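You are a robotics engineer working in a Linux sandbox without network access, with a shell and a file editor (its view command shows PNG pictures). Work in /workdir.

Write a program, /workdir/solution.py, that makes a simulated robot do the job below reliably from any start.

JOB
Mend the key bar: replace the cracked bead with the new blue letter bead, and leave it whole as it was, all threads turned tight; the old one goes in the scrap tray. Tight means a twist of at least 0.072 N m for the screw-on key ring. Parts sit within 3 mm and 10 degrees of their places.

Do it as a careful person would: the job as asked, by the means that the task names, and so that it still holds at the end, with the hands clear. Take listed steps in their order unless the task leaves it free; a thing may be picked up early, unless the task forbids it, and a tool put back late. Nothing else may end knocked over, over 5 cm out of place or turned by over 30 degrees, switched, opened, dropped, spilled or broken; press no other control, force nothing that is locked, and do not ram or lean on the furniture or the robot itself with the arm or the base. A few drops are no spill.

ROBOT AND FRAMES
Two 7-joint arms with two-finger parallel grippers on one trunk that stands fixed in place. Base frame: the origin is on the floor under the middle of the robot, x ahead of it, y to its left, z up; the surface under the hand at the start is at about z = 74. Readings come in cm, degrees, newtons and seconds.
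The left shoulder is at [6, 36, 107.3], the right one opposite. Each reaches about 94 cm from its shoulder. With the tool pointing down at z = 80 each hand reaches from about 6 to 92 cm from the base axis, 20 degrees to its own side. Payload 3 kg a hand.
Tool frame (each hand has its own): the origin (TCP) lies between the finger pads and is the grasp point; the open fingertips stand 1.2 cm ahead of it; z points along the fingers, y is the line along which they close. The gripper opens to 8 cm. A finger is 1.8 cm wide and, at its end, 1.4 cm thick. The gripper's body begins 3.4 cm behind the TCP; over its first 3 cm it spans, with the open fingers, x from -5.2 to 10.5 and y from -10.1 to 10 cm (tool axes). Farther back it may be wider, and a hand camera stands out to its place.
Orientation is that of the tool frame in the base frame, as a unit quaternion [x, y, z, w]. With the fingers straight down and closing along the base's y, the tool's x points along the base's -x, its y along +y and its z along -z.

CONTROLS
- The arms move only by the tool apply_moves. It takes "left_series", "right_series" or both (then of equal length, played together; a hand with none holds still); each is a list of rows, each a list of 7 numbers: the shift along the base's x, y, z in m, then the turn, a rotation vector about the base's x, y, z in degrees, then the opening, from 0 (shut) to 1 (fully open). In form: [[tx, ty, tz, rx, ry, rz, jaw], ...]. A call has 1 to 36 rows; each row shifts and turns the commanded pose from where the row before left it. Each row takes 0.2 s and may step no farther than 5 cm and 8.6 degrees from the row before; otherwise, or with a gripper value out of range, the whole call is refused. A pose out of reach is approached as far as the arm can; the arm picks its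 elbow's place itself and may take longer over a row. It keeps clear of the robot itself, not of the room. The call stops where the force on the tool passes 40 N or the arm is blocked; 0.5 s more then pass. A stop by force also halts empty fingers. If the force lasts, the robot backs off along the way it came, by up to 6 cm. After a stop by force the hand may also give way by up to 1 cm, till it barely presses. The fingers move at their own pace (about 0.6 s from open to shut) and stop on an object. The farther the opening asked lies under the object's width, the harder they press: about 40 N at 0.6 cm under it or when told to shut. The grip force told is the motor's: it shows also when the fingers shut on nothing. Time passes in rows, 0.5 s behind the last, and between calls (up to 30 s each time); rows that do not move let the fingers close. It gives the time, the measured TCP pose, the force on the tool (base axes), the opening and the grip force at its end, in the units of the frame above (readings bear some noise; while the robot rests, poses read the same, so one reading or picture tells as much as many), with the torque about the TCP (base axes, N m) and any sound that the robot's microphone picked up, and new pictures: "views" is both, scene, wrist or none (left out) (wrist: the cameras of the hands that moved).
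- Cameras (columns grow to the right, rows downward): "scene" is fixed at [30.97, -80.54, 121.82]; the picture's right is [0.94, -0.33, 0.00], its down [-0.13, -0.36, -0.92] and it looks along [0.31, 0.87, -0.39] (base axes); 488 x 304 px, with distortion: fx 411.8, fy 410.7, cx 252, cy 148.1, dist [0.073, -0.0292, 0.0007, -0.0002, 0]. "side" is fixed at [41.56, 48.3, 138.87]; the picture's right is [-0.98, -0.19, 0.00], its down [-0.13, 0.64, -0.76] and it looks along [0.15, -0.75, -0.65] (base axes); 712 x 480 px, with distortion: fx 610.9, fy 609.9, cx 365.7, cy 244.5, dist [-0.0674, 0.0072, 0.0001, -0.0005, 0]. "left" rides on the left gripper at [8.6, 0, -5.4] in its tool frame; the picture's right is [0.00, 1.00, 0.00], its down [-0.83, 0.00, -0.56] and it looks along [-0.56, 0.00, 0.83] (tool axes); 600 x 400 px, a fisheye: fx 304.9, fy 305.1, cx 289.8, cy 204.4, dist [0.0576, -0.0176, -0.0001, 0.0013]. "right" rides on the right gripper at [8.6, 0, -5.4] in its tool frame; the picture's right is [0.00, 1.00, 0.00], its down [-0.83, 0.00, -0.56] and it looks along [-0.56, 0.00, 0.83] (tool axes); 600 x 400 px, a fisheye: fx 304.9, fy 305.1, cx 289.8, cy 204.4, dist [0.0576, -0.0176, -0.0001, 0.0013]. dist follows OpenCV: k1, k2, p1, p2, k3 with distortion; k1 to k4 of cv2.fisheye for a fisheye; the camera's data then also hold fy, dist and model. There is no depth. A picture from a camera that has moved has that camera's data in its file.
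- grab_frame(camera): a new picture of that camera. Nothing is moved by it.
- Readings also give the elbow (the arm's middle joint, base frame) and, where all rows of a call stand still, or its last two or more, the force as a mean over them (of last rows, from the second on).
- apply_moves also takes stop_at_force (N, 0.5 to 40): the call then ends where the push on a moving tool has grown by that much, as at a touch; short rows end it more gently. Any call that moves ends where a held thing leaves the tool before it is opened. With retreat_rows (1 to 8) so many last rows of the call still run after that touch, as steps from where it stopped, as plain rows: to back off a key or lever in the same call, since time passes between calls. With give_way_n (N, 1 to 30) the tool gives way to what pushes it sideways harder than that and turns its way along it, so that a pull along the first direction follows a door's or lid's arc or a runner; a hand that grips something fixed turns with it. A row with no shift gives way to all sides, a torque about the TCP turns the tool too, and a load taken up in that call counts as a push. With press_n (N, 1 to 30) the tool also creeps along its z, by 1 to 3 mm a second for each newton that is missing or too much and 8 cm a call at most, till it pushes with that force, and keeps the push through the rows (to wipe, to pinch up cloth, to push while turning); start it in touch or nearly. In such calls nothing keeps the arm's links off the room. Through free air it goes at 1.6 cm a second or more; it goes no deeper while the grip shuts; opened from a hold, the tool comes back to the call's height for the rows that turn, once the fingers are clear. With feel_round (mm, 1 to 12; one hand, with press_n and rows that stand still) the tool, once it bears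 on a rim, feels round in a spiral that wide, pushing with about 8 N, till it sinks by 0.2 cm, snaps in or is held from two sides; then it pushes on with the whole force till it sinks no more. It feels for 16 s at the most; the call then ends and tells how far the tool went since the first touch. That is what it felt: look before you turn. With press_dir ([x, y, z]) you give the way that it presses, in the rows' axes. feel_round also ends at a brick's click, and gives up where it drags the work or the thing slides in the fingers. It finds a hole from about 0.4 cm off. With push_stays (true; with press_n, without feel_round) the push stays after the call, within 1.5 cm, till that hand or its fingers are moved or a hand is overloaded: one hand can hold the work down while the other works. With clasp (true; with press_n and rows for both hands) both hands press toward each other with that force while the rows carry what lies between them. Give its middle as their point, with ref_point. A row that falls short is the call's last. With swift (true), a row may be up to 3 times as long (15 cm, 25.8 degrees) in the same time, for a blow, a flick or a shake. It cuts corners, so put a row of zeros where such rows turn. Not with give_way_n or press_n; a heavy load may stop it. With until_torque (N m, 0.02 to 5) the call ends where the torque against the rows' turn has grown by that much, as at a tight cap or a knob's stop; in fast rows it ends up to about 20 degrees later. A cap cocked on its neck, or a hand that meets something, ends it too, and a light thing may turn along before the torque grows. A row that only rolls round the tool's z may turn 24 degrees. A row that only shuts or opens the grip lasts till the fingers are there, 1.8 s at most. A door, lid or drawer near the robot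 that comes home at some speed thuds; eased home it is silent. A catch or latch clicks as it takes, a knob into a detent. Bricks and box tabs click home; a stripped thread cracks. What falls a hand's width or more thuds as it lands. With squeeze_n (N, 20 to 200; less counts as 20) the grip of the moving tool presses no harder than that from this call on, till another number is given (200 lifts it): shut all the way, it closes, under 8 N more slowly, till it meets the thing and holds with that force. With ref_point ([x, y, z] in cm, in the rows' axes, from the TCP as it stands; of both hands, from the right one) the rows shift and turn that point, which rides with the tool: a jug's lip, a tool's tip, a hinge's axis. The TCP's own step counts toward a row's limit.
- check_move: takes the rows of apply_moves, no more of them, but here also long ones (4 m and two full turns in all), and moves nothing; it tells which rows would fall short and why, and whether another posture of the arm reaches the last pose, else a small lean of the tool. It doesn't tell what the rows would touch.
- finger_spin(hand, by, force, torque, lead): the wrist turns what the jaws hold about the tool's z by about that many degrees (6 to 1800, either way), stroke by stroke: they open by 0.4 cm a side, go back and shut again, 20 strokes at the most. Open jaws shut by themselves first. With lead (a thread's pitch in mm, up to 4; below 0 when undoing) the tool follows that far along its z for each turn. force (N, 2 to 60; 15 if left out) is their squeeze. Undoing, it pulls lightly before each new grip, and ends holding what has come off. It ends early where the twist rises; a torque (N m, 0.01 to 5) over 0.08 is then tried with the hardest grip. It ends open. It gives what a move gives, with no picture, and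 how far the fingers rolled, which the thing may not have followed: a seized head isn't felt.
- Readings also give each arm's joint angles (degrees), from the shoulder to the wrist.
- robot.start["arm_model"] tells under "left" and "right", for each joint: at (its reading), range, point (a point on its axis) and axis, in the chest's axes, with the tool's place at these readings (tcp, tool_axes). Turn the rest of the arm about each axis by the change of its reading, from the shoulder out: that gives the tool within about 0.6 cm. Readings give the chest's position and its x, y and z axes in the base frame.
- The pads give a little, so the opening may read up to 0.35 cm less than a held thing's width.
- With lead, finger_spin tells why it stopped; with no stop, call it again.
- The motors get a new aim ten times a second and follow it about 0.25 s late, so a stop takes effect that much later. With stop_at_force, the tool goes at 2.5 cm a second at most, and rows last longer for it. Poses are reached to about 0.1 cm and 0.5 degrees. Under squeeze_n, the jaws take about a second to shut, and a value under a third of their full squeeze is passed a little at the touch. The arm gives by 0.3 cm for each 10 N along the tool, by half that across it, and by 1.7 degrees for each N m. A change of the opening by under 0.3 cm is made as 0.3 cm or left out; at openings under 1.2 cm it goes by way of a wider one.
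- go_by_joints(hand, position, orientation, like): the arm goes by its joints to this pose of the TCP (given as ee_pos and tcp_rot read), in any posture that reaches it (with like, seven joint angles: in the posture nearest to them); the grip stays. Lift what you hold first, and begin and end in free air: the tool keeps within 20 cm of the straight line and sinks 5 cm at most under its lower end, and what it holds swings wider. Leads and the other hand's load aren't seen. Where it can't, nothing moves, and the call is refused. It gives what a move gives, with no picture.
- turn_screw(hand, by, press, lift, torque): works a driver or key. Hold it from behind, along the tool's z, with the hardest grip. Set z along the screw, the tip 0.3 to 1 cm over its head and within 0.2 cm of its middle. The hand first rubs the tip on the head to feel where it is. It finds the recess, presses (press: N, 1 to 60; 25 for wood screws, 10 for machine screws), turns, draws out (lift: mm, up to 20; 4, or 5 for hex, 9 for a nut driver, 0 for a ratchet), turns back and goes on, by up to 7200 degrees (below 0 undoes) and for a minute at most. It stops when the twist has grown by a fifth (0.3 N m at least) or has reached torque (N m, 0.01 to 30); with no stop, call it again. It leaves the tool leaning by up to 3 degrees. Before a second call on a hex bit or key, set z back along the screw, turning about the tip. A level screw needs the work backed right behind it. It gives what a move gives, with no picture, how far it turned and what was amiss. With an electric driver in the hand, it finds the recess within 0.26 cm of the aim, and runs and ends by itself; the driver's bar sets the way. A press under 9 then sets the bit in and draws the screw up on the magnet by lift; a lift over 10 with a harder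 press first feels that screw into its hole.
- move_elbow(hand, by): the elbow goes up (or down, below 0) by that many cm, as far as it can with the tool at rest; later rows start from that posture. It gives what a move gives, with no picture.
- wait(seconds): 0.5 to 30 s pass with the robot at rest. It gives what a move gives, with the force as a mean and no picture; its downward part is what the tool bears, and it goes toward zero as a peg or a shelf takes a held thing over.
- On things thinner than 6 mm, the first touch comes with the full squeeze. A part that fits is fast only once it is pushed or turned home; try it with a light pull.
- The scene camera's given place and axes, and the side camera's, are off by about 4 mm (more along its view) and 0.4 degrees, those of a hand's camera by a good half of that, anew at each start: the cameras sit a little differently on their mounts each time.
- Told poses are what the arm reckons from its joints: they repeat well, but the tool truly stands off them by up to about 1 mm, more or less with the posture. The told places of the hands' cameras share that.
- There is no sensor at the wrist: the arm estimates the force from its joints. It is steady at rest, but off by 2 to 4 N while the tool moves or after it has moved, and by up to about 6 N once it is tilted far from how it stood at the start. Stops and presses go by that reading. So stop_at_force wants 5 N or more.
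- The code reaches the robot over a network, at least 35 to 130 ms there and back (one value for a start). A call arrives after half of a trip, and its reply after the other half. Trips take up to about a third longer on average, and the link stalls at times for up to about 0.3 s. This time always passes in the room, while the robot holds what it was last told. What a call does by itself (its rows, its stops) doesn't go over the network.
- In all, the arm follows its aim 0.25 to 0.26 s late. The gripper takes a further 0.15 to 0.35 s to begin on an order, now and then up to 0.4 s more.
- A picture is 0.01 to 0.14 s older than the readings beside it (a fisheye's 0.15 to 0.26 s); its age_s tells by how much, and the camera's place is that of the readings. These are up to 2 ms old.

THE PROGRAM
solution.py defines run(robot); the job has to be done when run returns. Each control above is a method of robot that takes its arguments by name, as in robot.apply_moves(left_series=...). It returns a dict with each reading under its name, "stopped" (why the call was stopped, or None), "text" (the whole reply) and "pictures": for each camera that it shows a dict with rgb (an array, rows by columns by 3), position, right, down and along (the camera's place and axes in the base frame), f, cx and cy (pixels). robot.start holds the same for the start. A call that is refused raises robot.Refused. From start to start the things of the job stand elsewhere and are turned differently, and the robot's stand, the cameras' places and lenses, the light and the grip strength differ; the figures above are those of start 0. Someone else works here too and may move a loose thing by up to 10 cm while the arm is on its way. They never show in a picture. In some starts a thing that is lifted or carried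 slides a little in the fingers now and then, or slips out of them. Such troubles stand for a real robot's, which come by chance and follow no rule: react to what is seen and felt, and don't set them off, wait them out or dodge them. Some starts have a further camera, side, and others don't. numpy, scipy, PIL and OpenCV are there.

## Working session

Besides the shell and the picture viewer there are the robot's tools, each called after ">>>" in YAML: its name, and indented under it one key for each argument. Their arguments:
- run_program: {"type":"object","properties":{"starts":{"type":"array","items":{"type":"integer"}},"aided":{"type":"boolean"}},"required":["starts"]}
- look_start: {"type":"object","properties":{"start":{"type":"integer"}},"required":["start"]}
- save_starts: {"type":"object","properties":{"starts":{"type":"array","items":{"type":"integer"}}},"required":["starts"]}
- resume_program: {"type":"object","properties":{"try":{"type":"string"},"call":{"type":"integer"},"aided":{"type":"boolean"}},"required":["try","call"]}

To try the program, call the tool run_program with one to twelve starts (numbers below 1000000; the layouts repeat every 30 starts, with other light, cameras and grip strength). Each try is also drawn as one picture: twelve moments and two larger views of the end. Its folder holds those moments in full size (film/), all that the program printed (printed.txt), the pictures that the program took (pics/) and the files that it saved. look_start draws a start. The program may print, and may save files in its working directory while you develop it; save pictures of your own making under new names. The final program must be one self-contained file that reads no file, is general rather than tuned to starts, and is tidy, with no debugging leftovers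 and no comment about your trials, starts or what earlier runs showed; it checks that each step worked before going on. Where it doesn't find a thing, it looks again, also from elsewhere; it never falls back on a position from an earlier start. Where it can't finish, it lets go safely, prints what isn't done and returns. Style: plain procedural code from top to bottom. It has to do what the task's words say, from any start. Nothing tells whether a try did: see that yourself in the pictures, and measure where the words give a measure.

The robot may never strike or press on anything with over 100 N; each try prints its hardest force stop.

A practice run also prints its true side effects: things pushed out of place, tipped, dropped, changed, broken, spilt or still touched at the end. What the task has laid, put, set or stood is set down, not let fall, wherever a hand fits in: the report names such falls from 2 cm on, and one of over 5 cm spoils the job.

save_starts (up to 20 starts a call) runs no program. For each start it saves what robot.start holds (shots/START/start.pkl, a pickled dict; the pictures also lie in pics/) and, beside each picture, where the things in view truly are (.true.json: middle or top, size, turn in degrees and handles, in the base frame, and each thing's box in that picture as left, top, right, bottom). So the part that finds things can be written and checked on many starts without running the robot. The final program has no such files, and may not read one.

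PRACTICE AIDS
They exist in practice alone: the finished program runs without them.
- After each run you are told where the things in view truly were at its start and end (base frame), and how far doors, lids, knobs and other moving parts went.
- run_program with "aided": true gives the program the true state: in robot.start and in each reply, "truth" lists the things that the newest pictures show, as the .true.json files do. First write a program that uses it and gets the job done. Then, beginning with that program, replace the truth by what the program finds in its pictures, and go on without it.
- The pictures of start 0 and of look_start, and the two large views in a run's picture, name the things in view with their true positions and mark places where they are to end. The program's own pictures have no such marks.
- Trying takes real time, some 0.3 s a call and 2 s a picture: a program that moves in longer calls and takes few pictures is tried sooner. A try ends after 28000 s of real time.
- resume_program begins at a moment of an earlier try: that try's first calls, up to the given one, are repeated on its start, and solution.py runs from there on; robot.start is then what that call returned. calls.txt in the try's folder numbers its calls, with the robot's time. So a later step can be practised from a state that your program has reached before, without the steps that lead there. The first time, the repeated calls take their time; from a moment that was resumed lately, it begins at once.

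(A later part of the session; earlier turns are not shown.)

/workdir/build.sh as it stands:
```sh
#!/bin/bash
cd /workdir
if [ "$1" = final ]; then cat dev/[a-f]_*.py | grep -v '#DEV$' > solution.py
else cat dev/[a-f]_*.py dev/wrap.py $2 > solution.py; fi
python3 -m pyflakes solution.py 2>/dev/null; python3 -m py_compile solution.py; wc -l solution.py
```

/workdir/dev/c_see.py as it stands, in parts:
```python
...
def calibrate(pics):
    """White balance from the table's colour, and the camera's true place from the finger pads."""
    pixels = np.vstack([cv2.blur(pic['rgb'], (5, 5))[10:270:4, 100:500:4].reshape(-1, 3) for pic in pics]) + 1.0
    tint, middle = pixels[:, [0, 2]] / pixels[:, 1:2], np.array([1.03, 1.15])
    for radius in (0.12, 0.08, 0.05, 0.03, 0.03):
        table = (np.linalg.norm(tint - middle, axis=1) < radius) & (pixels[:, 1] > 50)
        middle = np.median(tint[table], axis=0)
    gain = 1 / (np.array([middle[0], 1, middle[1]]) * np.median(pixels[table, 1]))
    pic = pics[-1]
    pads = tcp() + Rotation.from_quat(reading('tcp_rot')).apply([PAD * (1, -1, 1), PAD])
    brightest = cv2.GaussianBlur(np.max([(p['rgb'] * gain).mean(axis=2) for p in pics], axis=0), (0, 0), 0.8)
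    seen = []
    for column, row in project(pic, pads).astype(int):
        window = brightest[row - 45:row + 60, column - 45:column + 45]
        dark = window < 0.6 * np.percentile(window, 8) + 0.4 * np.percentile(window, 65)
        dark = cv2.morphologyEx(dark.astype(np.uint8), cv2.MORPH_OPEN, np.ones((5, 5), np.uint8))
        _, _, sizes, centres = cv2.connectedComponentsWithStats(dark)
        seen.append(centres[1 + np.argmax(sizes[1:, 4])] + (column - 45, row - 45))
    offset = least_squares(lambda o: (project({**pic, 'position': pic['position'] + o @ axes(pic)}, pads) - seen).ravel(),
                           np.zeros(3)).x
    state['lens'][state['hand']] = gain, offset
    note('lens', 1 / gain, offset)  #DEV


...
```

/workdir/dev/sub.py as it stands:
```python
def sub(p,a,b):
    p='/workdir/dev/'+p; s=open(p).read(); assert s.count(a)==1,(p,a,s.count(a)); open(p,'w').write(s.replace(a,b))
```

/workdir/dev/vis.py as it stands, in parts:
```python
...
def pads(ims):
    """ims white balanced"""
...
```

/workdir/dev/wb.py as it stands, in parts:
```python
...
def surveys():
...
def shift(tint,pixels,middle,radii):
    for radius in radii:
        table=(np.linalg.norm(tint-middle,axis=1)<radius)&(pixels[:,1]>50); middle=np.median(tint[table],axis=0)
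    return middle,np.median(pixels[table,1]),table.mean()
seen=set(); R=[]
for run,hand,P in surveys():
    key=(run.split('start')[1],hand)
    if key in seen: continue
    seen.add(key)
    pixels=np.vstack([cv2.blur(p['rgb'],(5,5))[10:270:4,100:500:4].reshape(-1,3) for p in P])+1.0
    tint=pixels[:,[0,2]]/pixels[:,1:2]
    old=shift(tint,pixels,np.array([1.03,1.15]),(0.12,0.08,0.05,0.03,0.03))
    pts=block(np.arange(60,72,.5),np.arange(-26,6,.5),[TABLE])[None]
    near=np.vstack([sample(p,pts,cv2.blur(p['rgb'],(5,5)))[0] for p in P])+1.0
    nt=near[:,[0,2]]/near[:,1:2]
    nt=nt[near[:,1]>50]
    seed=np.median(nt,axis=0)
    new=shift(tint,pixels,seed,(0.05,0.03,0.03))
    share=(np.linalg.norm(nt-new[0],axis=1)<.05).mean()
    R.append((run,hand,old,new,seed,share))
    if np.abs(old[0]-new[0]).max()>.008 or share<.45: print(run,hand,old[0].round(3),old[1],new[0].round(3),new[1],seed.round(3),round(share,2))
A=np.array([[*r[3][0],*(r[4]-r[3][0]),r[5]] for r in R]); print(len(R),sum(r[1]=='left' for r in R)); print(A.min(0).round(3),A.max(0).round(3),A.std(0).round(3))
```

```bash
cd /workdir && python3 - <<'EOF'
s=open('dev/wb.py').read()
s=s.replace("""    nt=nt[near[:,1]>50]
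    seed=np.median(nt,axis=0)
""","""    nt=nt[(near[:,1]>50)&(near.max(axis=1)<252)]
    dens=np.array([np.sum(np.linalg.norm(nt-t,axis=1)<.03) for t in nt[::10]]); seed=nt[::10][dens.argmax()]
    far=np.linalg.norm(nt[::10]-seed,axis=1)>.07
    second=dens[far].max()/dens.max()
""").replace("or share<.45: print(run,hand,","or second>.3: print(run,hand,round(second,2),len(nt),")
open('dev/wb.py','w').write(s)
EOF
python3 dev/wb.py
```

```text
012_start14 right 0.57 6072 [1.05 1.15] 157.0 [1.05 1.15] 157.0 [1.05 1.15] 0.56
012_start16 right 0.44 6120 [1.   1.16] 186.0 [1.   1.16] 186.0 [1.01 1.16] 0.54
012_start4 right 0.57 6144 [1.03 1.12] 165.0 [1.03 1.12] 165.0 [1.03 1.11] 0.58
012_start7 right 0.31 5725 [1.09 1.11] 139.0 [1.09 1.11] 139.0 [1.09 1.11] 0.64
015_start13 right 0.59 6142 [1.03 1.13] 179.0 [1.03 1.13] 179.0 [1.02 1.14] 0.54
015_start18 right 0.62 6144 [1.03 1.16] 181.0 [1.03 1.16] 181.0 [1.03 1.16] 0.53
023_start10 right 0.38 6096 [1.02 1.22] 167.0 [1.02 1.22] 167.0 [1.02 1.22] 0.53
023_start2 right 0.93 4496 [1.01 1.2 ] 201.0 [1.01 1.2 ] 201.0 [1.  1.2] 0.37
037_start34 right 0.57 6136 [1.01 1.2 ] 193.0 [1.01 1.2 ] 193.0 [1.02 1.18] 0.58
037_start41 right 0.34 5586 [0.99 1.23] 176.0 [0.99 1.23] 176.0 [1.   1.22] 0.67
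037_start44 right 0.57 6125 [1.03 1.18] 176.0 [1.03 1.18] 176.0 [1.04 1.19] 0.55
037_start46 right 0.43 5874 [1.12 1.13] 148.0 [1.12 1.13] 148.0 [1.12 1.13] 0.57
037_start51 right 0.4 6041 [1.04 1.16] 161.0 [1.04 1.16] 161.0 [1.04 1.16] 0.53
041_start14 left 0.58 6043 [1.03 1.18] 155.0 [1.03 1.18] 155.0 [1.04 1.17] 0.53
041_start22 right 0.39 5993 [1.02 1.16] 160.0 [1.02 1.16] 160.0 [1.02 1.16] 0.54
044_start48 right 0.62 6044 [1.   1.24] 145.0 [1.   1.24] 145.0 [1.   1.23] 0.53
044_start54 right 0.87 6096 [1.02 1.16] 176.0 [1.02 1.16] 176.0 [1.01 1.16] 0.35
044_start59 right 0.31 6130 [1.13 1.12] 174.0 [1.13 1.12] 174.0 [1.13 1.13] 0.67
045_start100 right 0.4 5946 [1.   1.15] 150.0 [1.   1.15] 150.0 [1.   1.16] 0.54
045_start111 right 0.4 6017 [1.02 1.16] 158.0 [1.02 1.16] 158.0 [1.03 1.15] 0.53
045_start114 right 0.82 6031 [1.05 1.09] 176.0 [1.05 1.09] 176.0 [1.05 1.1 ] 0.37
048_start122 right 0.43 5973 [1.08 1.13] 164.0 [1.08 1.13] 164.0 [1.07 1.14] 0.57
048_start124 right 0.59 6144 [1.   1.17] 188.0 [1.   1.17] 188.0 [1.   1.15] 0.57
048_start134 right 0.6 6074 [1.06 1.15] 155.0 [1.06 1.15] 155.0 [1.06 1.14] 0.55
048_start134 left 0.54 6076 [1.07 1.14] 152.0 [1.07 1.14] 152.0 [1.08 1.14] 0.54
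048_start136 right 0.9 4696 [0.99 1.22] 193.0 [0.99 1.22] 193.0 [0.99 1.22] 0.38
053_start152 right 0.47 5989 [1.   1.19] 156.0 [1.   1.19] 156.0 [1.  1.2] 0.55
053_start161 left 0.31 6001 [1.04 1.18] 134.0 [1.04 1.18] 134.0 [1.05 1.18] 0.64
053_start164 right 0.57 6117 [1.06 1.13] 160.0 [1.06 1.13] 160.0 [1.06 1.13] 0.56
054_start184 right 0.57 6144 [1.04 1.13] 154.0 [1.04 1.13] 154.0 [1.05 1.12] 0.57
054_start186 left 0.13 6124 [0.89 1.11] 135.0 [0.93 1.25] 170.0 [0.94 1.25] 0.78
054_start190 right 0.43 6065 [1.   1.24] 166.0 [1.   1.24] 166.0 [1.   1.25] 0.52
054_start193 right 0.61 6112 [1.01 1.18] 156.0 [1.01 1.18] 156.0 [1.01 1.18] 0.54
054_start196 right 0.46 6075 [1.03 1.16] 167.0 [1.03 1.16] 167.0 [1.03 1.16] 0.54
054_start202 right 0.38 5920 [1.02 1.21] 145.0 [1.02 1.21] 145.0 [1.03 1.21] 0.54
102 13
[ 0.93  1.06 -0.01 -0.02  0.35] [1.13 1.25 0.02 0.01 0.91] [0.03 0.04 0.01 0.01 0.13]
```

```bash
cd /workdir && python3 - <<'EOF'
s=open('dev/wb.py').read()
s=s[:s.index('seen=set()')]+'''
seen=set(); R=[]
for run,hand,P in surveys():
    key=(run.split('start')[1],hand)
    if key in seen: continue
    seen.add(key)
    pixels=np.vstack([cv2.blur(p['rgb'],(5,5))[10:270:4,100:500:4].reshape(-1,3) for p in P])+1.0
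    tint=pixels[:,[0,2]]/pixels[:,1:2]
    old=shift(tint,pixels,np.array([1.03,1.15]),(0.12,0.08,0.05,0.03,0.03))
    lit=tint[pixels[:,1]>50]; s=lit.sum(axis=1)
    lo,hi=np.percentile(s,[80,90]); seed=np.median(lit[(s>=lo)&(s<=hi)],axis=0)
    new=shift(tint,pixels,seed,(0.05,0.03,0.03))
    t=np.linalg.norm(lit-new[0],axis=1)<.05
    above=((s>new[0].sum()+.04)&~t).mean()
    R.append([*(seed-new[0]),t.mean(),above,hand=='left'])
    if np.abs(old[0]-new[0]).max()>.008: print(run,hand,old[0].round(3),old[1],new[0].round(3),new[1],seed.round(3))
A=np.array(R)
for B in (A[A[:,4]==0],A[A[:,4]==1]): print(len(B),B.min(0).round(3),B.max(0).round(3),B.mean(0).round(3))
'''
open('dev/wb2.py','w').write(s)
EOF
python3 dev/wb2.py
```

```text
054_start186 left [0.89 1.11] 135.0 [0.93 1.25] 170.0 [0.93 1.26]
89 [0.   0.01 0.5  0.02 0.  ] [0.01 0.01 0.68 0.03 0.  ] [0.   0.01 0.58 0.03 0.  ]
13 [0.   0.   0.44 0.01 1.  ] [0.   0.01 0.5  0.02 1.  ] [0.   0.01 0.46 0.02 1.  ]
```

```bash
cd /workdir && python3 - <<'EOF'
exec(open('/workdir/dev/sub.py').read())
sub('c_see.py','''    """White balance from the table's colour, and the camera's true place from the finger pads."""
''','''    """White balance from the table, the most purple of the large surfaces; the camera's true place from the finger pads."""
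''')
sub('c_see.py','''    tint, middle = pixels[:, [0, 2]] / pixels[:, 1:2], np.array([1.03, 1.15])
    for radius in (0.12, 0.08, 0.05, 0.03, 0.03):
        table = (np.linalg.norm(tint - middle, axis=1) < radius) & (pixels[:, 1] > 50)
        middle = np.median(tint[table], axis=0)
    gain = 1 / (np.array([middle[0], 1, middle[1]]) * np.median(pixels[table, 1]))
''','''    pixels = pixels[pixels[:, 1] > 50]
    tint = pixels / pixels[:, 1:2]
    table = np.argsort(tint.sum(axis=1))[int(0.7 * len(tint)):int(0.9 * len(tint))]
    for radius in (0.05, 0.03, 0.03):
        table = np.linalg.norm(tint - np.median(tint[table], axis=0), axis=1) < radius
    gain = 1 / (np.median(tint[table], axis=0) * np.median(pixels[table, 1]))
''')
EOF
./build.sh dev; df -h /workdir | tail -1; du -sh runs shots
```

```text
1464 solution.py
/dev/vda        252G  7.6G   74G  10% /
5.7G	runs
125M	shots
```

>>> save_starts:
  starts: [300,301,302,303,304,305,306,307,308,309,310,311,312,313,314,315,316,317,318,319]

```text
shots/300: start.pkl, pics/000_scene.true.json, pics/000_right.true.json, pics/000_left.true.json, pics/000_side.true.json
shots/301: start.pkl, pics/000_scene.true.json, pics/000_right.true.json, pics/000_left.true.json, pics/000_side.true.json
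shots/302: start.pkl, pics/000_scene.true.json, pics/000_right.true.json, pics/000_left.true.json, pics/000_side.true.json
shots/303: start.pkl, pics/000_scene.true.json, pics/000_right.true.json, pics/000_left.true.json, pics/000_side.true.json
shots/304: start.pkl, pics/000_scene.true.json, pics/000_right.true.json, pics/000_left.true.json, pics/000_side.true.json
shots/305: start.pkl, pics/000_scene.true.json, pics/000_right.true.json, pics/000_left.true.json, pics/000_side.true.json
shots/306: start.pkl, pics/000_scene.true.json, pics/000_right.true.json, pics/000_left.true.json, pics/000_side.true.json
shots/307: start.pkl, pics/000_scene.true.json, pics/000_right.true.json, pics/000_left.true.json, pics/000_side.true.json
shots/308: start.pkl, pics/000_scene.true.json, pics/000_right.true.json, pics/000_left.true.json, pics/000_side.true.json
shots/309: start.pkl, pics/000_scene.true.json, pics/000_right.true.json, pics/000_left.true.json, pics/000_side.true.json
shots/310: start.pkl, pics/000_scene.true.json, pics/000_right.true.json, pics/000_left.true.json, pics/000_side.true.json
shots/311: start.pkl, pics/000_scene.true.json, pics/000_right.true.json, pics/000_left.true.json, pics/000_side.true.json
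shots/312: start.pkl, pics/000_scene.true.json, pics/000_right.true.json, pics/000_left.true.json, pics/000_side.true.json
shots/313: start.pkl, pics/000_scene.true.json, pics/000_right.true.json, pics/000_left.true.json, pics/000_side.true.json
shots/314: start.pkl, pics/000_scene.true.json, pics/000_right.true.json, pics/000_left.true.json, pics/000_side.true.json
shots/315: start.pkl, pics/000_scene.true.json, pics/000_right.true.json, pics/000_left.true.json, pics/000_side.true.json
shots/316: start.pkl, pics/000_scene.true.json, pics/000_right.true.json, pics/000_left.true.json, pics/000_side.true.json
shots/317: start.pkl, pics/000_scene.true.json, pics/000_right.true.json, pics/000_left.true.json, pics/000_side.true.json
shots/318: start.pkl, pics/000_scene.true.json, pics/000_right.true.json, pics/000_left.true.json, pics/000_side.true.json
shots/319: start.pkl, pics/000_scene.true.json, pics/000_right.true.json, pics/000_left.true.json, pics/000_side.true.json
```

>>> save_starts:
  starts: [320,321,322,323,324,325,326,327,328,329,330,331,332,333,334,335,336,337,338,339]

```text
shots/320: start.pkl, pics/000_scene.true.json, pics/000_right.true.json, pics/000_left.true.json, pics/000_side.true.json
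shots/321: start.pkl, pics/000_scene.true.json, pics/000_right.true.json, pics/000_left.true.json, pics/000_side.true.json
shots/322: start.pkl, pics/000_scene.true.json, pics/000_right.true.json, pics/000_left.true.json, pics/000_side.true.json
shots/323: start.pkl, pics/000_scene.true.json, pics/000_right.true.json, pics/000_left.true.json, pics/000_side.true.json
shots/324: start.pkl, pics/000_scene.true.json, pics/000_right.true.json, pics/000_left.true.json, pics/000_side.true.json
shots/325: start.pkl, pics/000_scene.true.json, pics/000_right.true.json, pics/000_left.true.json, pics/000_side.true.json
shots/326: start.pkl, pics/000_scene.true.json, pics/000_right.true.json, pics/000_left.true.json, pics/000_side.true.json
shots/327: start.pkl, pics/000_scene.true.json, pics/000_right.true.json, pics/000_left.true.json, pics/000_side.true.json
shots/328: start.pkl, pics/000_scene.true.json, pics/000_right.true.json, pics/000_left.true.json, pics/000_side.true.json
shots/329: start.pkl, pics/000_scene.true.json, pics/000_right.true.json, pics/000_left.true.json, pics/000_side.true.json
shots/330: start.pkl, pics/000_scene.true.json, pics/000_right.true.json, pics/000_left.true.json, pics/000_side.true.json
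shots/331: start.pkl, pics/000_scene.true.json, pics/000_right.true.json, pics/000_left.true.json, pics/000_side.true.json
shots/332: start.pkl, pics/000_scene.true.json, pics/000_right.true.json, pics/000_left.true.json, pics/000_side.true.json
shots/333: start.pkl, pics/000_scene.true.json, pics/000_right.true.json, pics/000_left.true.json, pics/000_side.true.json
shots/334: start.pkl, pics/000_scene.true.json, pics/000_right.true.json, pics/000_left.true.json, pics/000_side.true.json
shots/335: start.pkl, pics/000_scene.true.json, pics/000_right.true.json, pics/000_left.true.json, pics/000_side.true.json
shots/336: start.pkl, pics/000_scene.true.json, pics/000_right.true.json, pics/000_left.true.json, pics/000_side.true.json
shots/337: start.pkl, pics/000_scene.true.json, pics/000_right.true.json, pics/000_left.true.json, pics/000_side.true.json
shots/338: start.pkl, pics/000_scene.true.json, pics/000_right.true.json, pics/000_left.true.json, pics/000_side.true.json
shots/339: start.pkl, pics/000_scene.true.json, pics/000_right.true.json, pics/000_left.true.json, pics/000_side.true.json
```

>>> save_starts:
  starts: [340,341,342,343,344,345,346,347,348,349,350,351,352,353,354,355,356,357,358,359]

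```text
shots/340: start.pkl, pics/000_scene.true.json, pics/000_right.true.json, pics/000_left.true.json, pics/000_side.true.json
shots/341: start.pkl, pics/000_scene.true.json, pics/000_right.true.json, pics/000_left.true.json, pics/000_side.true.json
shots/342: start.pkl, pics/000_scene.true.json, pics/000_right.true.json, pics/000_left.true.json, pics/000_side.true.json
shots/343: start.pkl, pics/000_scene.true.json, pics/000_right.true.json, pics/000_left.true.json, pics/000_side.true.json
shots/344: start.pkl, pics/000_scene.true.json, pics/000_right.true.json, pics/000_left.true.json, pics/000_side.true.json
shots/345: start.pkl, pics/000_scene.true.json, pics/000_right.true.json, pics/000_left.true.json, pics/000_side.true.json
shots/346: start.pkl, pics/000_scene.true.json, pics/000_right.true.json, pics/000_left.true.json, pics/000_side.true.json
shots/347: start.pkl, pics/000_scene.true.json, pics/000_right.true.json, pics/000_left.true.json, pics/000_side.true.json
shots/348: start.pkl, pics/000_scene.true.json, pics/000_right.true.json, pics/000_left.true.json, pics/000_side.true.json
shots/349: start.pkl, pics/000_scene.true.json, pics/000_right.true.json, pics/000_left.true.json, pics/000_side.true.json
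shots/350: start.pkl, pics/000_scene.true.json, pics/000_right.true.json, pics/000_left.true.json, pics/000_side.true.json
shots/351: start.pkl, pics/000_scene.true.json, pics/000_right.true.json, pics/000_left.true.json, pics/000_side.true.json
shots/352: start.pkl, pics/000_scene.true.json, pics/000_right.true.json, pics/000_left.true.json, pics/000_side.true.json
shots/353: start.pkl, pics/000_scene.true.json, pics/000_right.true.json, pics/000_left.true.json, pics/000_side.true.json
shots/354: start.pkl, pics/000_scene.true.json, pics/000_right.true.json, pics/000_left.true.json, pics/000_side.true.json
shots/355: start.pkl, pics/000_scene.true.json, pics/000_right.true.json, pics/000_left.true.json, pics/000_side.true.json
shots/356: start.pkl, pics/000_scene.true.json, pics/000_right.true.json, pics/000_left.true.json, pics/000_side.true.json
shots/357: start.pkl, pics/000_scene.true.json, pics/000_right.true.json, pics/000_left.true.json, pics/000_side.true.json
shots/358: start.pkl, pics/000_scene.true.json, pics/000_right.true.json, pics/000_left.true.json, pics/000_side.true.json
shots/359: start.pkl, pics/000_scene.true.json, pics/000_right.true.json, pics/000_left.true.json, pics/000_side.true.json
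```

```bash
cd /workdir && cat > dev/cams.py <<'EOF'
import glob,os,cv2,numpy as np
def stats(f):
    im=cv2.imread(f)[:,:,::-1].astype(np.float32)
    px=cv2.blur(im,(5,5))[10:270:4,100:500:4].reshape(-1,3)+1; px=px[px[:,1]>50]; t=px/px[:,1:2]
    tb=np.argsort(t.sum(1))[int(.8*len(t)):int(.92*len(t))]
    for r in (.05,.03,.03): tb=np.linalg.norm(t-np.median(t[tb],0),axis=1)<r
    m=np.median(t[tb],0); g=np.median(px[tb,1])
    res=np.abs(im-cv2.GaussianBlur(im,(0,0),1.5))[10:270:4,100:500:4].reshape(-1,3)
    noise=np.median(res)/g*100
    grey=im.mean(2)[280:400,100:500]; e1=np.abs(cv2.Laplacian(cv2.GaussianBlur(grey,(0,0),.7),-1)); e2=np.abs(cv2.Laplacian(cv2.GaussianBlur(grey,(0,0),2),-1))
    return [m[0],m[2],g,noise,np.percentile(e1,99)/np.percentile(e2,99),(px[tb].max(1)>252).mean()]
names=['r/g','b/g','g','noise','sharp','clip']
tried={int(d.split('start')[1]):d for d in sorted(glob.glob('/workdir/runs/0[34][5-9]_start*')+glob.glob('/workdir/runs/05*_start*')+glob.glob('/workdir/runs/04[14]_start*')) if os.path.exists(d+'/pics/000_right.png') and os.path.getsize(d+'/calls.txt')>9000}
T=np.array([stats(d+'/pics/000_right.png') for d in tried.values()])
ns=list(range(300,360)); A=np.array([stats(f'/workdir/shots/{n}/pics/000_right.png') for n in ns])
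np.set_printoptions(precision=2,suppress=True)
print(len(T),'tried',T.min(0),T.max(0))
for i,nm in enumerate(names):
    o=np.argsort(A[:,i]); print(nm,[(ns[k],round(float(A[k,i]),2)) for k in [*o[:3],*o[-3:]]])
EOF
python3 dev/cams.py
```

```text
76 tried [  0.96   1.07 128.16   0.35   2.62   0.  ] [  1.13   1.24 203.88   1.15   5.24   0.05]
r/g [(316, 0.97), (347, 0.99), (346, 0.99), (343, 1.11), (301, 1.12), (311, 1.15)]
b/g [(344, 1.06), (310, 1.07), (322, 1.08), (354, 1.21), (313, 1.21), (316, 1.23)]
g [(319, 128.44), (313, 142.96), (308, 145.72), (345, 197.68), (327, 202.72), (314, 207.92)]
noise [(316, 0.33), (331, 0.34), (349, 0.39), (313, 1.11), (322, 1.16), (342, 1.2)]
sharp [(336, 2.88), (321, 2.94), (304, 3.04), (343, 5.65), (319, 5.72), (345, 5.75)]
clip [(300, 0.0), (301, 0.0), (302, 0.0), (327, 0.0), (345, 0.02), (314, 0.1)]
```

>>> run_program:
  starts: [186,311,314,316,319,322,327,333,336,342,344,345]
  aided: true

```text
start 186: the program ran to its end; ended at 773 s after 570 calls; force stops 0; side effects: none; picture: runs/058_start186/film.png
truly, at the start (base frame, cm): bead bar middle [78.5, -6.5, 81.0], turned -90.0 degrees; flower bead middle [78.5, -6.5, 77.6], turned -90.0 degrees; letter bead middle [78.5, -6.5, 78.8], turned -90.0 degrees; letter bead middle [78.5, -6.5, 80.2], turned -90.0 degrees; letter bead middle [78.5, -6.5, 81.6], turned -90.0 degrees; letter bead middle [90.8, -15.8, 74.7], turned -104.0 degrees; letter bead middle [78.5, -6.5, 84.4], turned -90.0 degrees; star bead middle [78.6, -6.5, 85.5], turned -90.0 degrees; screw-on key ring middle [78.5, -6.6, 88.0], turned -90.0 degrees; cracked bead middle [78.5, -6.5, 83.0], turned -90.0 degrees; scrap tray top [85.3, -1.1, 74.4], turned 98.0 degrees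; spare bead middle [75.5, -28.8, 75.6], turned -86.0 degrees; spare bead middle [75.5, -19.6, 75.6], turned -89.0 degrees; felt bead board middle [75.5, -26.5, 74.5], turned -90.0 degrees; capsule cup middle [65.5, -44.0, 75.3], turned -90.0 degrees; capsule cup middle [75.0, -44.0, 75.3], turned -90.0 degrees
truly, at the end (base frame, cm): bead bar middle [78.5, -6.6, 81.0], turned -90.0 degrees; flower bead middle [78.5, -6.6, 77.6], turned -90.0 degrees; letter bead middle [78.5, -6.6, 78.8], turned -90.0 degrees; letter bead middle [78.5, -6.6, 80.2], turned -90.0 degrees; letter bead middle [78.5, -6.6, 81.6], turned -90.0 degrees; letter bead middle [78.5, -6.6, 83.0], turned -1.0 degrees; letter bead middle [78.5, -6.5, 84.4], turned -91.0 degrees; star bead middle [78.7, -6.6, 85.5], turned -90.0 degrees; screw-on key ring middle [78.5, -6.6, 88.0], turned -97.0 degrees; cracked bead middle [84.9, 0.2, 75.1], turned 130.0 degrees; scrap tray top [85.3, -1.1, 74.4], turned 98.0 degrees; capsule cup middle [65.5, -44.0, 75.3], turned -90.0 degrees; capsule cup middle [64.5, -52.5, 75.3], turned -90.0 degrees
The key bar is mended.

start 311: the program ran to its end; ended at 420 s after 353 calls; force stops 2, the hardest at 43 N; side effects: none; picture: runs/058_start311/film.png
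truly, at the start (base frame, cm): flower bead middle [73.5, -6.5, 77.6], turned -90.0 degrees; letter bead middle [73.5, -6.5, 78.8], turned -90.0 degrees; letter bead middle [73.5, -6.5, 80.2], turned -90.0 degrees; letter bead middle [73.5, -6.5, 81.6], turned -90.0 degrees; letter bead middle [87.1, -0.8, 74.7], turned -139.0 degrees; letter bead middle [73.5, -6.5, 84.4], turned -90.0 degrees; star bead middle [73.6, -6.5, 85.5], turned -90.0 degrees; screw-on key ring middle [73.5, -6.6, 88.0], turned -90.0 degrees; cracked bead middle [73.5, -6.5, 83.0], turned -90.0 degrees; scrap tray top [71.5, 13.5, 74.4], turned -90.0 degrees; spare bead middle [70.5, -19.6, 75.6], turned -89.0 degrees; spare bead middle [70.5, -28.8, 75.6], turned -86.0 degrees; felt bead board middle [70.5, -26.5, 74.5], turned -90.0 degrees; scrap tray middle [71.5, 13.5, 75.1], turned -90.0 degrees; capsule cup middle [60.5, -44.0, 75.3], turned -90.0 degrees; capsule cup middle [70.0, -44.0, 75.3], turned -90.0 degrees
truly, at the end (base frame, cm): bead bar middle [73.5, -6.5, 81.0], turned -87.0 degrees; flower bead middle [73.5, -6.5, 77.6], turned -87.0 degrees; letter bead middle [73.5, -6.5, 78.8], turned -87.0 degrees; letter bead middle [73.5, -6.5, 80.2], turned -87.0 degrees; letter bead middle [73.5, -6.5, 81.6], turned -87.0 degrees; letter bead middle [63.6, 9.1, 74.7], turned -126.0 degrees; letter bead middle [61.6, -1.0, 74.7], turned -88.0 degrees; star bead middle [61.7, -12.0, 74.4], turned -87.0 degrees; screw-on key ring middle [65.9, 4.0, 76.0], turned -15.0 degrees; cracked bead middle [71.6, 13.6, 75.1], turned 180.0 degrees; scrap tray top [71.5, 13.5, 74.4], turned -90.0 degrees; scrap tray middle [71.5, 13.5, 75.1], turned -90.0 degrees; capsule cup middle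 [60.5, -44.0, 75.3], turned -90.0 degrees; capsule cup middle [59.5, -52.5, 75.3], turned -90.0 degrees
Stopped: the new bead is not to be found.
Not done: thread the new bead; put the red bead back; put the star bead back; screw the key ring on tight; turn the beads in line.

start 314: the program ran to its end; ended at 722 s after 540 calls; force stops 0; side effects: none; picture: runs/058_start314/film.png
truly, at the start (base frame, cm): bead bar middle [73.5, -1.5, 81.0], turned -90.0 degrees; flower bead middle [73.5, -1.5, 77.6], turned -90.0 degrees; letter bead middle [73.5, -1.5, 78.8], turned -90.0 degrees; letter bead middle [73.5, -1.5, 80.2], turned -90.0 degrees; letter bead middle [73.5, -1.5, 81.6], turned -90.0 degrees; letter bead middle [83.3, 3.5, 74.7], turned -137.0 degrees; letter bead middle [73.5, -1.5, 84.4], turned -90.0 degrees; star bead middle [73.6, -1.5, 85.5], turned -90.0 degrees; screw-on key ring middle [73.5, -1.6, 88.0], turned -90.0 degrees; cracked bead middle [73.5, -1.5, 83.0], turned -90.0 degrees; scrap tray top [71.5, 18.5, 74.4], turned -90.0 degrees; scrap tray middle [71.5, 18.5, 75.1], turned -90.0 degrees; capsule cup middle [60.5, -39.0, 75.3], turned -90.0 degrees; spare bead middle [70.5, -23.8, 75.6], turned -86.0 degrees; spare bead middle [70.5, -14.6, 75.6], turned -89.0 degrees; felt bead board middle [70.5, -21.5, 74.5], turned -90.0 degrees
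truly, at the end (base frame, cm): bead bar middle [73.5, -1.5, 81.0], turned -91.0 degrees; flower bead middle [73.4, -1.5, 77.6], turned -86.0 degrees; letter bead middle [73.4, -1.5, 78.8], turned -86.0 degrees; letter bead middle [73.4, -1.5, 80.2], turned -86.0 degrees; letter bead middle [73.4, -1.5, 81.6], turned -86.0 degrees; letter bead middle [73.5, -1.5, 83.0], turned -90.0 degrees; letter bead middle [73.5, -1.5, 84.4], turned -90.0 degrees; star bead middle [73.7, -1.5, 85.5], turned -94.0 degrees; screw-on key ring middle [73.5, -1.5, 88.0], turned -91.0 degrees; cracked bead middle [71.3, 18.6, 75.1], turned -150.0 degrees; scrap tray top [71.5, 18.5, 74.4], turned -90.0 degrees; capsule cup middle [60.5, -39.0, 75.3], turned -90.0 degrees; capsule cup middle [59.5, -47.5, 75.3], turned -90.0 degrees; capsule cup middle [70.0, -39.0, 75.3], turned -90.0 degrees
The key bar is mended.

start 316: the program ran to its end; ended at 799 s after 562 calls; force stops 0; side effects: none; picture: runs/058_start316/film.png
truly, at the start (base frame, cm): bead bar middle [68.5, -6.5, 81.0], turned -90.0 degrees; flower bead middle [68.5, -6.5, 77.6], turned -90.0 degrees; letter bead middle [68.5, -6.5, 78.8], turned -90.0 degrees; letter bead middle [68.5, -6.5, 80.2], turned -90.0 degrees; letter bead middle [68.5, -6.5, 81.6], turned -90.0 degrees; letter bead middle [73.7, -4.0, 74.7], turned 67.0 degrees; letter bead middle [68.5, -6.5, 84.4], turned -90.0 degrees; star bead middle [68.6, -6.5, 85.5], turned -90.0 degrees; screw-on key ring middle [68.5, -6.6, 88.0], turned -90.0 degrees; cracked bead middle [68.5, -6.5, 83.0], turned -90.0 degrees; scrap tray top [66.5, 13.5, 74.4], turned -90.0 degrees; spare bead middle [65.5, -28.8, 75.6],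 turned -86.0 degrees; spare bead middle [65.5, -19.6, 75.6], turned -89.0 degrees; felt bead board middle [65.5, -26.5, 74.5], turned -90.0 degrees; capsule cup middle [55.5, -44.0, 75.3], turned -90.0 degrees; capsule cup middle [65.0, -44.0, 75.3], turned -90.0 degrees
truly, at the end (base frame, cm): bead bar middle [68.5, -6.6, 81.0], turned -91.0 degrees; flower bead middle [68.5, -6.6, 77.6], turned -91.0 degrees; letter bead middle [68.5, -6.6, 78.8], turned -91.0 degrees; letter bead middle [68.5, -6.6, 80.2], turned -91.0 degrees; letter bead middle [68.5, -6.6, 81.6], turned -91.0 degrees; letter bead middle [68.6, -6.6, 83.0], turned -1.0 degrees; letter bead middle [68.6, -6.6, 84.4], turned -90.0 degrees; star bead middle [68.6, -6.6, 85.5], turned -91.0 degrees; screw-on key ring middle [68.5, -6.6, 88.0], turned -93.0 degrees; cracked bead middle [66.5, 13.4, 75.1], turned 180.0 degrees; scrap tray top [66.5, 13.5, 74.4], turned -90.0 degrees; capsule cup middle [55.5, -44.0, 75.3], turned -90.0 degrees; capsule cup middle [54.5, -52.5, 75.3], turned -90.0 degrees; spare bead middle [65.5, -28.8, 75.6], turned -86.0 degrees; capsule cup middle [65.0, -44.0, 75.3], turned -90.0 degrees; felt bead board middle [65.5, -26.5, 74.5], turned -90.0 degrees
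The key bar is mended.

start 319: the program ran to its end; ended at 670 s after 497 calls; force stops 0; side effects: none; picture: runs/058_start319/film.png
truly, at the start (base frame, cm): bead bar middle [63.5, -6.5, 81.0], turned -90.0 degrees; flower bead middle [63.5, -6.5, 77.6], turned -90.0 degrees; letter bead middle [63.5, -6.5, 78.8], turned -90.0 degrees; letter bead middle [63.5, -6.5, 80.2], turned -90.0 degrees; letter bead middle [63.5, -6.5, 81.6], turned -90.0 degrees; letter bead middle [50.4, -34.0, 75.6], turned 150.0 degrees; letter bead middle [63.5, -6.5, 84.4], turned -90.0 degrees; star bead middle [63.6, -6.5, 85.5], turned -90.0 degrees; screw-on key ring middle [63.5, -6.6, 88.0], turned -90.0 degrees; cracked bead middle [63.5, -6.5, 83.0], turned -90.0 degrees; scrap tray top [61.5, 13.5, 74.4], turned -90.0 degrees; spare bead middle [51.3, -30.3, 75.6], turned -90.0 degrees; scrap tray middle [61.5, 13.5, 75.1], turned -90.0 degrees; felt bead board middle [51.5, -28.0, 74.5], turned -94.0 degrees; capsule cup middle [60.0, -44.0, 75.3], turned -90.0 degrees; spare bead middle [51.9, -21.1, 75.6], turned -93.0 degrees
truly, at the end (base frame, cm): bead bar middle [63.5, -6.5, 81.0], turned -89.0 degrees; flower bead middle [63.5, -6.5, 77.6], turned -87.0 degrees; letter bead middle [63.5, -6.5, 78.8], turned -87.0 degrees; letter bead middle [63.5, -6.5, 80.2], turned -87.0 degrees; letter bead middle [63.5, -6.5, 81.6], turned -87.0 degrees; letter bead middle [63.5, -6.5, 83.0], turned 180.0 degrees; letter bead middle [63.5, -6.5, 84.4], turned -90.0 degrees; star bead middle [63.7, -6.5, 85.5], turned -87.0 degrees; screw-on key ring middle [63.5, -6.5, 88.0], turned -88.0 degrees; cracked bead middle [61.3, 13.2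, 75.1], turned 180.0 degrees; scrap tray top [61.5, 13.5, 74.4], turned -90.0 degrees; spare bead middle [51.3, -30.3, 75.6], turned -90.0 degrees; capsule cup middle [50.5, -44.0, 75.3], turned -90.0 degrees; felt bead board middle [51.5, -28.0, 74.5], turned -94.0 degrees; spare bead middle [51.9, -21.1, 75.6], turned -93.0 degrees; capsule cup middle [49.5, -52.5, 75.3], turned -90.0 degrees
The key bar is mended.

start 322: the program ran to its end; ended at 752 s after 549 calls; force stops 0; side effects: none; picture: runs/058_start322/film.png
truly, at the start (base frame, cm): bead bar middle [63.5, -6.5, 81.0], turned -90.0 degrees; flower bead middle [63.5, -6.5, 77.6], turned -90.0 degrees; letter bead middle [63.5, -6.5, 78.8], turned -90.0 degrees; letter bead middle [63.5, -6.5, 80.2], turned -90.0 degrees; letter bead middle [63.5, -6.5, 81.6], turned -90.0 degrees; letter bead middle [55.7, -3.4, 74.7], turned -120.0 degrees; letter bead middle [63.5, -6.5, 84.4], turned -90.0 degrees; star bead middle [63.6, -6.5, 85.5], turned -90.0 degrees; screw-on key ring middle [63.5, -6.6, 88.0], turned -90.0 degrees; cracked bead middle [63.5, -6.5, 83.0], turned -90.0 degrees; scrap tray top [61.5, 13.5, 74.4], turned -90.0 degrees; spare bead middle [60.5, -28.8, 75.6], turned -86.0 degrees; felt bead board middle [60.5, -26.5, 74.5], turned -90.0 degrees; spare bead middle [60.5, -19.6, 75.6], turned -89.0 degrees; capsule cup middle [60.0, -44.0, 75.3], turned -90.0 degrees; capsule cup middle [50.5, -44.0, 75.3], turned -90.0 degrees
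truly, at the end (base frame, cm): bead bar middle [63.5, -6.5, 81.0], turned -91.0 degrees; flower bead middle [63.5, -6.5, 77.6], turned -90.0 degrees; letter bead middle [63.5, -6.5, 78.8], turned -90.0 degrees; letter bead middle [63.5, -6.5, 80.2], turned -90.0 degrees; letter bead middle [63.5, -6.5, 81.6], turned -90.0 degrees; letter bead middle [63.5, -6.5, 83.0], turned -90.0 degrees; letter bead middle [63.5, -6.5, 84.4], turned -90.0 degrees; star bead middle [63.6, -6.6, 85.5], turned -91.0 degrees; screw-on key ring middle [63.5, -6.6, 88.0], turned -93.0 degrees; cracked bead middle [61.4, 13.7, 75.1], turned 180.0 degrees; scrap tray top [61.5, 13.5, 74.4], turned -90.0 degrees; capsule cup middle [50.5, -44.0, 75.3], turned -90.0 degrees; capsule cup middle [49.5, -52.5, 75.3], turned -90.0 degrees; spare bead middle [60.5, -28.8, 75.6], turned -86.0 degrees; capsule cup middle [60.0, -44.0, 75.3], turned -90.0 degrees; felt bead board middle [60.5, -26.5, 74.5], turned -90.0 degrees
The key bar is mended.

start 327: the program ran to its end; ended at 733 s after 549 calls; force stops 0; side effects: none; picture: runs/058_start327/film.png
truly, at the start (base frame, cm): bead bar middle [73.5, -16.5, 81.0], turned -90.0 degrees; flower bead middle [73.5, -16.5, 77.6], turned -90.0 degrees; letter bead middle [73.5, -16.5, 78.8], turned -90.0 degrees; letter bead middle [73.5, -16.5, 80.2], turned -90.0 degrees; letter bead middle [73.5, -16.5, 81.6], turned -90.0 degrees; letter bead middle [78.9, -20.0, 74.7], turned -76.0 degrees; letter bead middle [73.5, -16.5, 84.4], turned -90.0 degrees; star bead middle [73.6, -16.5, 85.5], turned -90.0 degrees; screw-on key ring middle [73.5, -16.6, 88.0], turned -90.0 degrees; cracked bead middle [73.5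, -16.5, 83.0], turned -90.0 degrees; scrap tray top [71.5, 3.5, 74.4], turned -90.0 degrees; scrap tray middle [71.5, 3.5, 75.1], turned -90.0 degrees
truly, at the end (base frame, cm): bead bar middle [73.5, -16.5, 81.0], turned -91.0 degrees; flower bead middle [73.5, -16.5, 77.6], turned -89.0 degrees; letter bead middle [73.5, -16.5, 78.8], turned -89.0 degrees; letter bead middle [73.5, -16.5, 80.2], turned -89.0 degrees; letter bead middle [73.5, -16.5, 81.6], turned -90.0 degrees; letter bead middle [73.5, -16.5, 83.0], turned 0.0 degrees; letter bead middle [73.5, -16.5, 84.4], turned -89.0 degrees; star bead middle [73.6, -16.5, 85.5], turned -94.0 degrees; screw-on key ring middle [73.5, -16.5, 88.0], turned -87.0 degrees; cracked bead middle [71.1, 3.4, 75.1], turned -180.0 degrees; scrap tray top [71.5, 3.5, 74.4], turned -90.0 degrees; capsule cup middle [60.5, -54.0, 75.3], turned -90.0 degrees; spare bead middle [70.5, -38.8, 75.6], turned -86.0 degrees
The key bar is mended.

start 333: the program ran to its end; ended at 751 s after 527 calls; force stops 0; side effects: none; picture: runs/058_start333/film.png
truly, at the start (base frame, cm): bead bar middle [78.5, -6.5, 81.0], turned -90.0 degrees; flower bead middle [78.5, -6.5, 77.6], turned -90.0 degrees; letter bead middle [78.5, -6.5, 78.8], turned -90.0 degrees; letter bead middle [78.5, -6.5, 80.2], turned -90.0 degrees; letter bead middle [78.5, -6.5, 81.6], turned -90.0 degrees; letter bead middle [87.9, -7.6, 74.7], turned -20.0 degrees; letter bead middle [78.5, -6.5, 84.4], turned -90.0 degrees; star bead middle [78.6, -6.5, 85.5], turned -90.0 degrees; screw-on key ring middle [78.5, -6.6, 88.0], turned -90.0 degrees; cracked bead middle [78.5, -6.5, 83.0], turned -90.0 degrees;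 scrap tray top [75.2, 2.6, 74.4], turned 38.0 degrees; scrap tray middle [75.2, 2.6, 75.1], turned 38.0 degrees; spare bead middle [75.5, -28.8, 75.6], turned -86.0 degrees; spare bead middle [75.5, -19.6, 75.6], turned -89.0 degrees; capsule cup middle [65.5, -44.0, 75.3], turned -90.0 degrees; felt bead board middle [75.5, -26.5, 74.5], turned -90.0 degrees
truly, at the end (base frame, cm): bead bar middle [78.5, -6.5, 81.0], turned -91.0 degrees; flower bead middle [78.5, -6.6, 77.6], turned -90.0 degrees; letter bead middle [78.5, -6.6, 78.8], turned -90.0 degrees; letter bead middle [78.5, -6.6, 80.2], turned -90.0 degrees; letter bead middle [78.5, -6.6, 81.6], turned -90.0 degrees; letter bead middle [78.5, -6.6, 83.0], turned 91.0 degrees; letter bead middle [78.5, -6.6, 84.4], turned 0.0 degrees; star bead middle [78.6, -6.5, 85.5], turned -85.0 degrees; screw-on key ring middle [78.5, -6.6, 88.0], turned -90.0 degrees; cracked bead middle [75.0, 2.6, 75.1], turned 160.0 degrees; scrap tray top [75.2, 2.6, 74.4], turned 38.0 degrees; capsule cup middle [65.5, -44.0, 75.3], turned -90.0 degrees; capsule cup middle [64.5, -52.5, 75.3], turned -90.0 degrees
The key bar is mended.

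start 336: the program ran to its end; ended at 766 s after 571 calls; force stops 0; side effects: none; picture: runs/058_start336/film.png
truly, at the start (base frame, cm): bead bar middle [78.5, -6.5, 81.0], turned -90.0 degrees; flower bead middle [78.5, -6.5, 77.6], turned -90.0 degrees; letter bead middle [78.5, -6.5, 78.8], turned -90.0 degrees; letter bead middle [78.5, -6.5, 80.2], turned -90.0 degrees; letter bead middle [78.5, -6.5, 81.6], turned -90.0 degrees; letter bead middle [90.8, -15.8, 74.7], turned -104.0 degrees; letter bead middle [78.5, -6.5, 84.4], turned -90.0 degrees; star bead middle [78.6, -6.5, 85.5], turned -90.0 degrees; screw-on key ring middle [78.5, -6.6, 88.0], turned -90.0 degrees; cracked bead middle [78.5, -6.5, 83.0], turned -90.0 degrees; scrap tray top [85.3, -1.1, 74.4], turned 98.0 degrees; capsule cup middle [65.5, -44.0, 75.3], turned -90.0 degrees; spare bead middle [75.5, -28.8, 75.6], turned -86.0 degrees
truly, at the end (base frame, cm): bead bar middle [78.5, -6.5, 81.0], turned -90.0 degrees; flower bead middle [78.5, -6.5, 77.6], turned -89.0 degrees; letter bead middle [78.5, -6.5, 78.8], turned -89.0 degrees; letter bead middle [78.5, -6.5, 80.2], turned -89.0 degrees; letter bead middle [78.5, -6.5, 81.6], turned -89.0 degrees; letter bead middle [78.5, -6.6, 83.0], turned 0.0 degrees; letter bead middle [78.5, -6.6, 84.4], turned -90.0 degrees; star bead middle [78.6, -6.6, 85.5], turned -88.0 degrees; screw-on key ring middle [78.5, -6.6, 88.0], turned -88.0 degrees; cracked bead middle [85.1, 0.8, 75.1], turned 130.0 degrees; scrap tray top [85.3, -1.0, 74.4], turned 98.0 degrees; capsule cup middle [65.5, -44.0, 75.3], turned -90.0 degrees; capsule cup middle [64.5, -52.5, 75.3], turned -90.0 degrees
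The key bar is mended.

start 342: the program ran to its end; ended at 680 s after 497 calls; force stops 0; side effects: none; picture: runs/058_start342/film.png
truly, at the start (base frame, cm): bead bar middle [63.5, -16.5, 81.0], turned -90.0 degrees; flower bead middle [63.5, -16.5, 77.6], turned -90.0 degrees; letter bead middle [63.5, -16.5, 78.8], turned -90.0 degrees; letter bead middle [63.5, -16.5, 80.2], turned -90.0 degrees; letter bead middle [63.5, -16.5, 81.6], turned -90.0 degrees; letter bead middle [71.6, -17.7, 74.7], turned 71.0 degrees; letter bead middle [63.5, -16.5, 84.4], turned -90.0 degrees; star bead middle [63.6, -16.5, 85.5], turned -90.0 degrees; screw-on key ring middle [63.5, -16.6, 88.0], turned -90.0 degrees; cracked bead middle [63.5, -16.5, 83.0], turned -90.0 degrees; scrap tray top [61.5, 3.5, 74.4], turned -90.0 degrees; scrap tray middle [61.5, 3.5, 75.1], turned -90.0 degrees; spare bead middle [60.5, -38.8, 75.6], turned -86.0 degrees; spare bead middle [60.5, -29.6, 75.6], turned -89.0 degrees; felt bead board middle [60.5, -36.5, 74.5], turned -90.0 degrees; capsule cup middle [60.0, -54.0, 75.3], turned -90.0 degrees
truly, at the end (base frame, cm): bead bar middle [63.5, -16.5, 81.0], turned -89.0 degrees; flower bead middle [63.5, -16.5, 77.6], turned -88.0 degrees; letter bead middle [63.5, -16.5, 78.8], turned -88.0 degrees; letter bead middle [63.5, -16.5, 80.2], turned -88.0 degrees; letter bead middle [63.5, -16.5, 81.6], turned -88.0 degrees; letter bead middle [63.5, -16.5, 83.0], turned 1.0 degrees; letter bead middle [63.5, -16.5, 84.4], turned -89.0 degrees; star bead middle [63.6, -16.5, 85.5], turned -89.0 degrees; screw-on key ring middle [63.5, -16.6, 88.0], turned -91.0 degrees; cracked bead middle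 [61.3, 3.6, 75.1], turned 180.0 degrees; scrap tray top [61.5, 3.5, 74.4], turned -90.0 degrees; spare bead middle [60.5, -38.8, 75.6], turned -86.0 degrees; spare bead middle [60.5, -29.6, 75.6], turned -89.0 degrees; felt bead board middle [60.5, -36.5, 74.5], turned -90.0 degrees; capsule cup middle [50.5, -54.0, 75.3], turned -90.0 degrees; capsule cup middle [60.0, -54.0, 75.3], turned -90.0 degrees
The key bar is mended.

start 344: the program ran to its end; ended at 742 s after 513 calls; force stops 0; side effects: none; picture: runs/058_start344/film.png
truly, at the start (base frame, cm): bead bar middle [73.5, -1.5, 81.0], turned -90.0 degrees; flower bead middle [73.5, -1.5, 77.6], turned -90.0 degrees; letter bead middle [73.5, -1.5, 78.8], turned -90.0 degrees; letter bead middle [73.5, -1.5, 80.2], turned -90.0 degrees; letter bead middle [73.5, -1.5, 81.6], turned -90.0 degrees; letter bead middle [83.3, 3.5, 74.7], turned -137.0 degrees; letter bead middle [73.5, -1.5, 84.4], turned -90.0 degrees; star bead middle [73.6, -1.5, 85.5], turned -90.0 degrees; screw-on key ring middle [73.5, -1.6, 88.0], turned -90.0 degrees; cracked bead middle [73.5, -1.5, 83.0], turned -90.0 degrees; scrap tray top [71.5, 18.5, 74.4], turned -90.0 degrees; scrap tray middle [71.5, 18.5, 75.1], turned -90.0 degrees; spare bead middle [70.5, -23.8, 75.6], turned -86.0 degrees; spare bead middle [70.5, -14.6, 75.6], turned -89.0 degrees; felt bead board middle [70.5, -21.5, 74.5], turned -90.0 degrees; capsule cup middle [60.5, -39.0, 75.3], turned -90.0 degrees
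truly, at the end (base frame, cm): bead bar middle [73.5, -1.6, 81.0], turned -89.0 degrees; flower bead middle [73.5, -1.5, 77.6], turned -85.0 degrees; letter bead middle [73.5, -1.5, 78.8], turned -85.0 degrees; letter bead middle [73.5, -1.5, 80.2], turned -85.0 degrees; letter bead middle [73.5, -1.5, 81.6], turned -85.0 degrees; letter bead middle [73.5, -1.6, 83.0], turned -89.0 degrees; letter bead middle [73.5, -1.6, 84.4], turned -91.0 degrees; star bead middle [73.5, -1.6, 85.5], turned -94.0 degrees; screw-on key ring middle [73.5, -1.6, 88.0], turned -89.0 degrees; cracked bead middle [73.6, 20.6, 75.1], turned -9.0 degrees; scrap tray top [71.5, 18.5, 74.4], turned -90.0 degrees; capsule cup middle [60.5, -39.0, 75.3], turned -90.0 degrees; capsule cup middle [59.5, -47.5, 75.3], turned -90.0 degrees; capsule cup middle [70.0, -39.0, 75.3], turned -90.0 degrees
The key bar is mended.

start 345: the program ran to its end; ended at 670 s after 488 calls; force stops 0; side effects: none; picture: runs/058_start345/film.png
truly, at the start (base frame, cm): flower bead middle [63.5, -16.5, 77.6], turned -90.0 degrees; letter bead middle [63.5, -16.5, 78.8], turned -90.0 degrees; letter bead middle [63.5, -16.5, 80.2], turned -90.0 degrees; letter bead middle [63.5, -16.5, 81.6], turned -90.0 degrees; letter bead middle [59.7, -30.9, 75.6], turned -159.0 degrees; letter bead middle [63.5, -16.5, 84.4], turned -90.0 degrees; star bead middle [63.6, -16.5, 85.5], turned -90.0 degrees; screw-on key ring middle [63.5, -16.6, 88.0], turned -90.0 degrees; cracked bead middle [63.5, -16.5, 83.0], turned -90.0 degrees; scrap tray top [61.5, 3.5, 74.4], turned -90.0 degrees; scrap tray middle [61.5, 3.5, 75.1], turned -90.0 degrees; spare bead middle [56.8, -33.1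, 75.6], turned -89.0 degrees; spare bead middle [56.7, -42.3, 75.6], turned -86.0 degrees; felt bead board middle [56.7, -40.0, 74.5], turned -90.0 degrees
truly, at the end (base frame, cm): flower bead middle [63.5, -16.5, 77.6], turned -90.0 degrees; letter bead middle [63.5, -16.5, 78.8], turned -90.0 degrees; letter bead middle [63.5, -16.5, 80.2], turned -90.0 degrees; letter bead middle [63.5, -16.5, 81.6], turned -90.0 degrees; letter bead middle [63.5, -16.5, 83.0], turned -91.0 degrees; letter bead middle [63.5, -16.5, 84.4], turned -89.0 degrees; star bead middle [63.7, -16.5, 85.5], turned -94.0 degrees; screw-on key ring middle [63.5, -16.6, 88.0], turned -87.0 degrees; cracked bead middle [61.2, 3.6, 75.1], turned -180.0 degrees; scrap tray top [61.5, 3.5, 74.4], turned -90.0 degrees; spare bead middle [56.8, -33.1, 75.6], turned -89.0 degrees; spare bead middle [56.7, -42.3, 75.6], turned -86.0 degrees; felt bead board middle [56.7, -40.0, 74.5], turned -90.0 degrees; capsule cup middle [50.5, -54.0, 75.3], turned -90.0 degrees; capsule cup middle [60.0, -54.0, 75.3], turned -90.0 degrees; capsule cup middle [49.5, -62.5, 75.3], turned -90.0 degrees
The key bar is mended.
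```

```bash
cd /workdir && N=8 python3 dig.py 055
```

```text
(no output)
```

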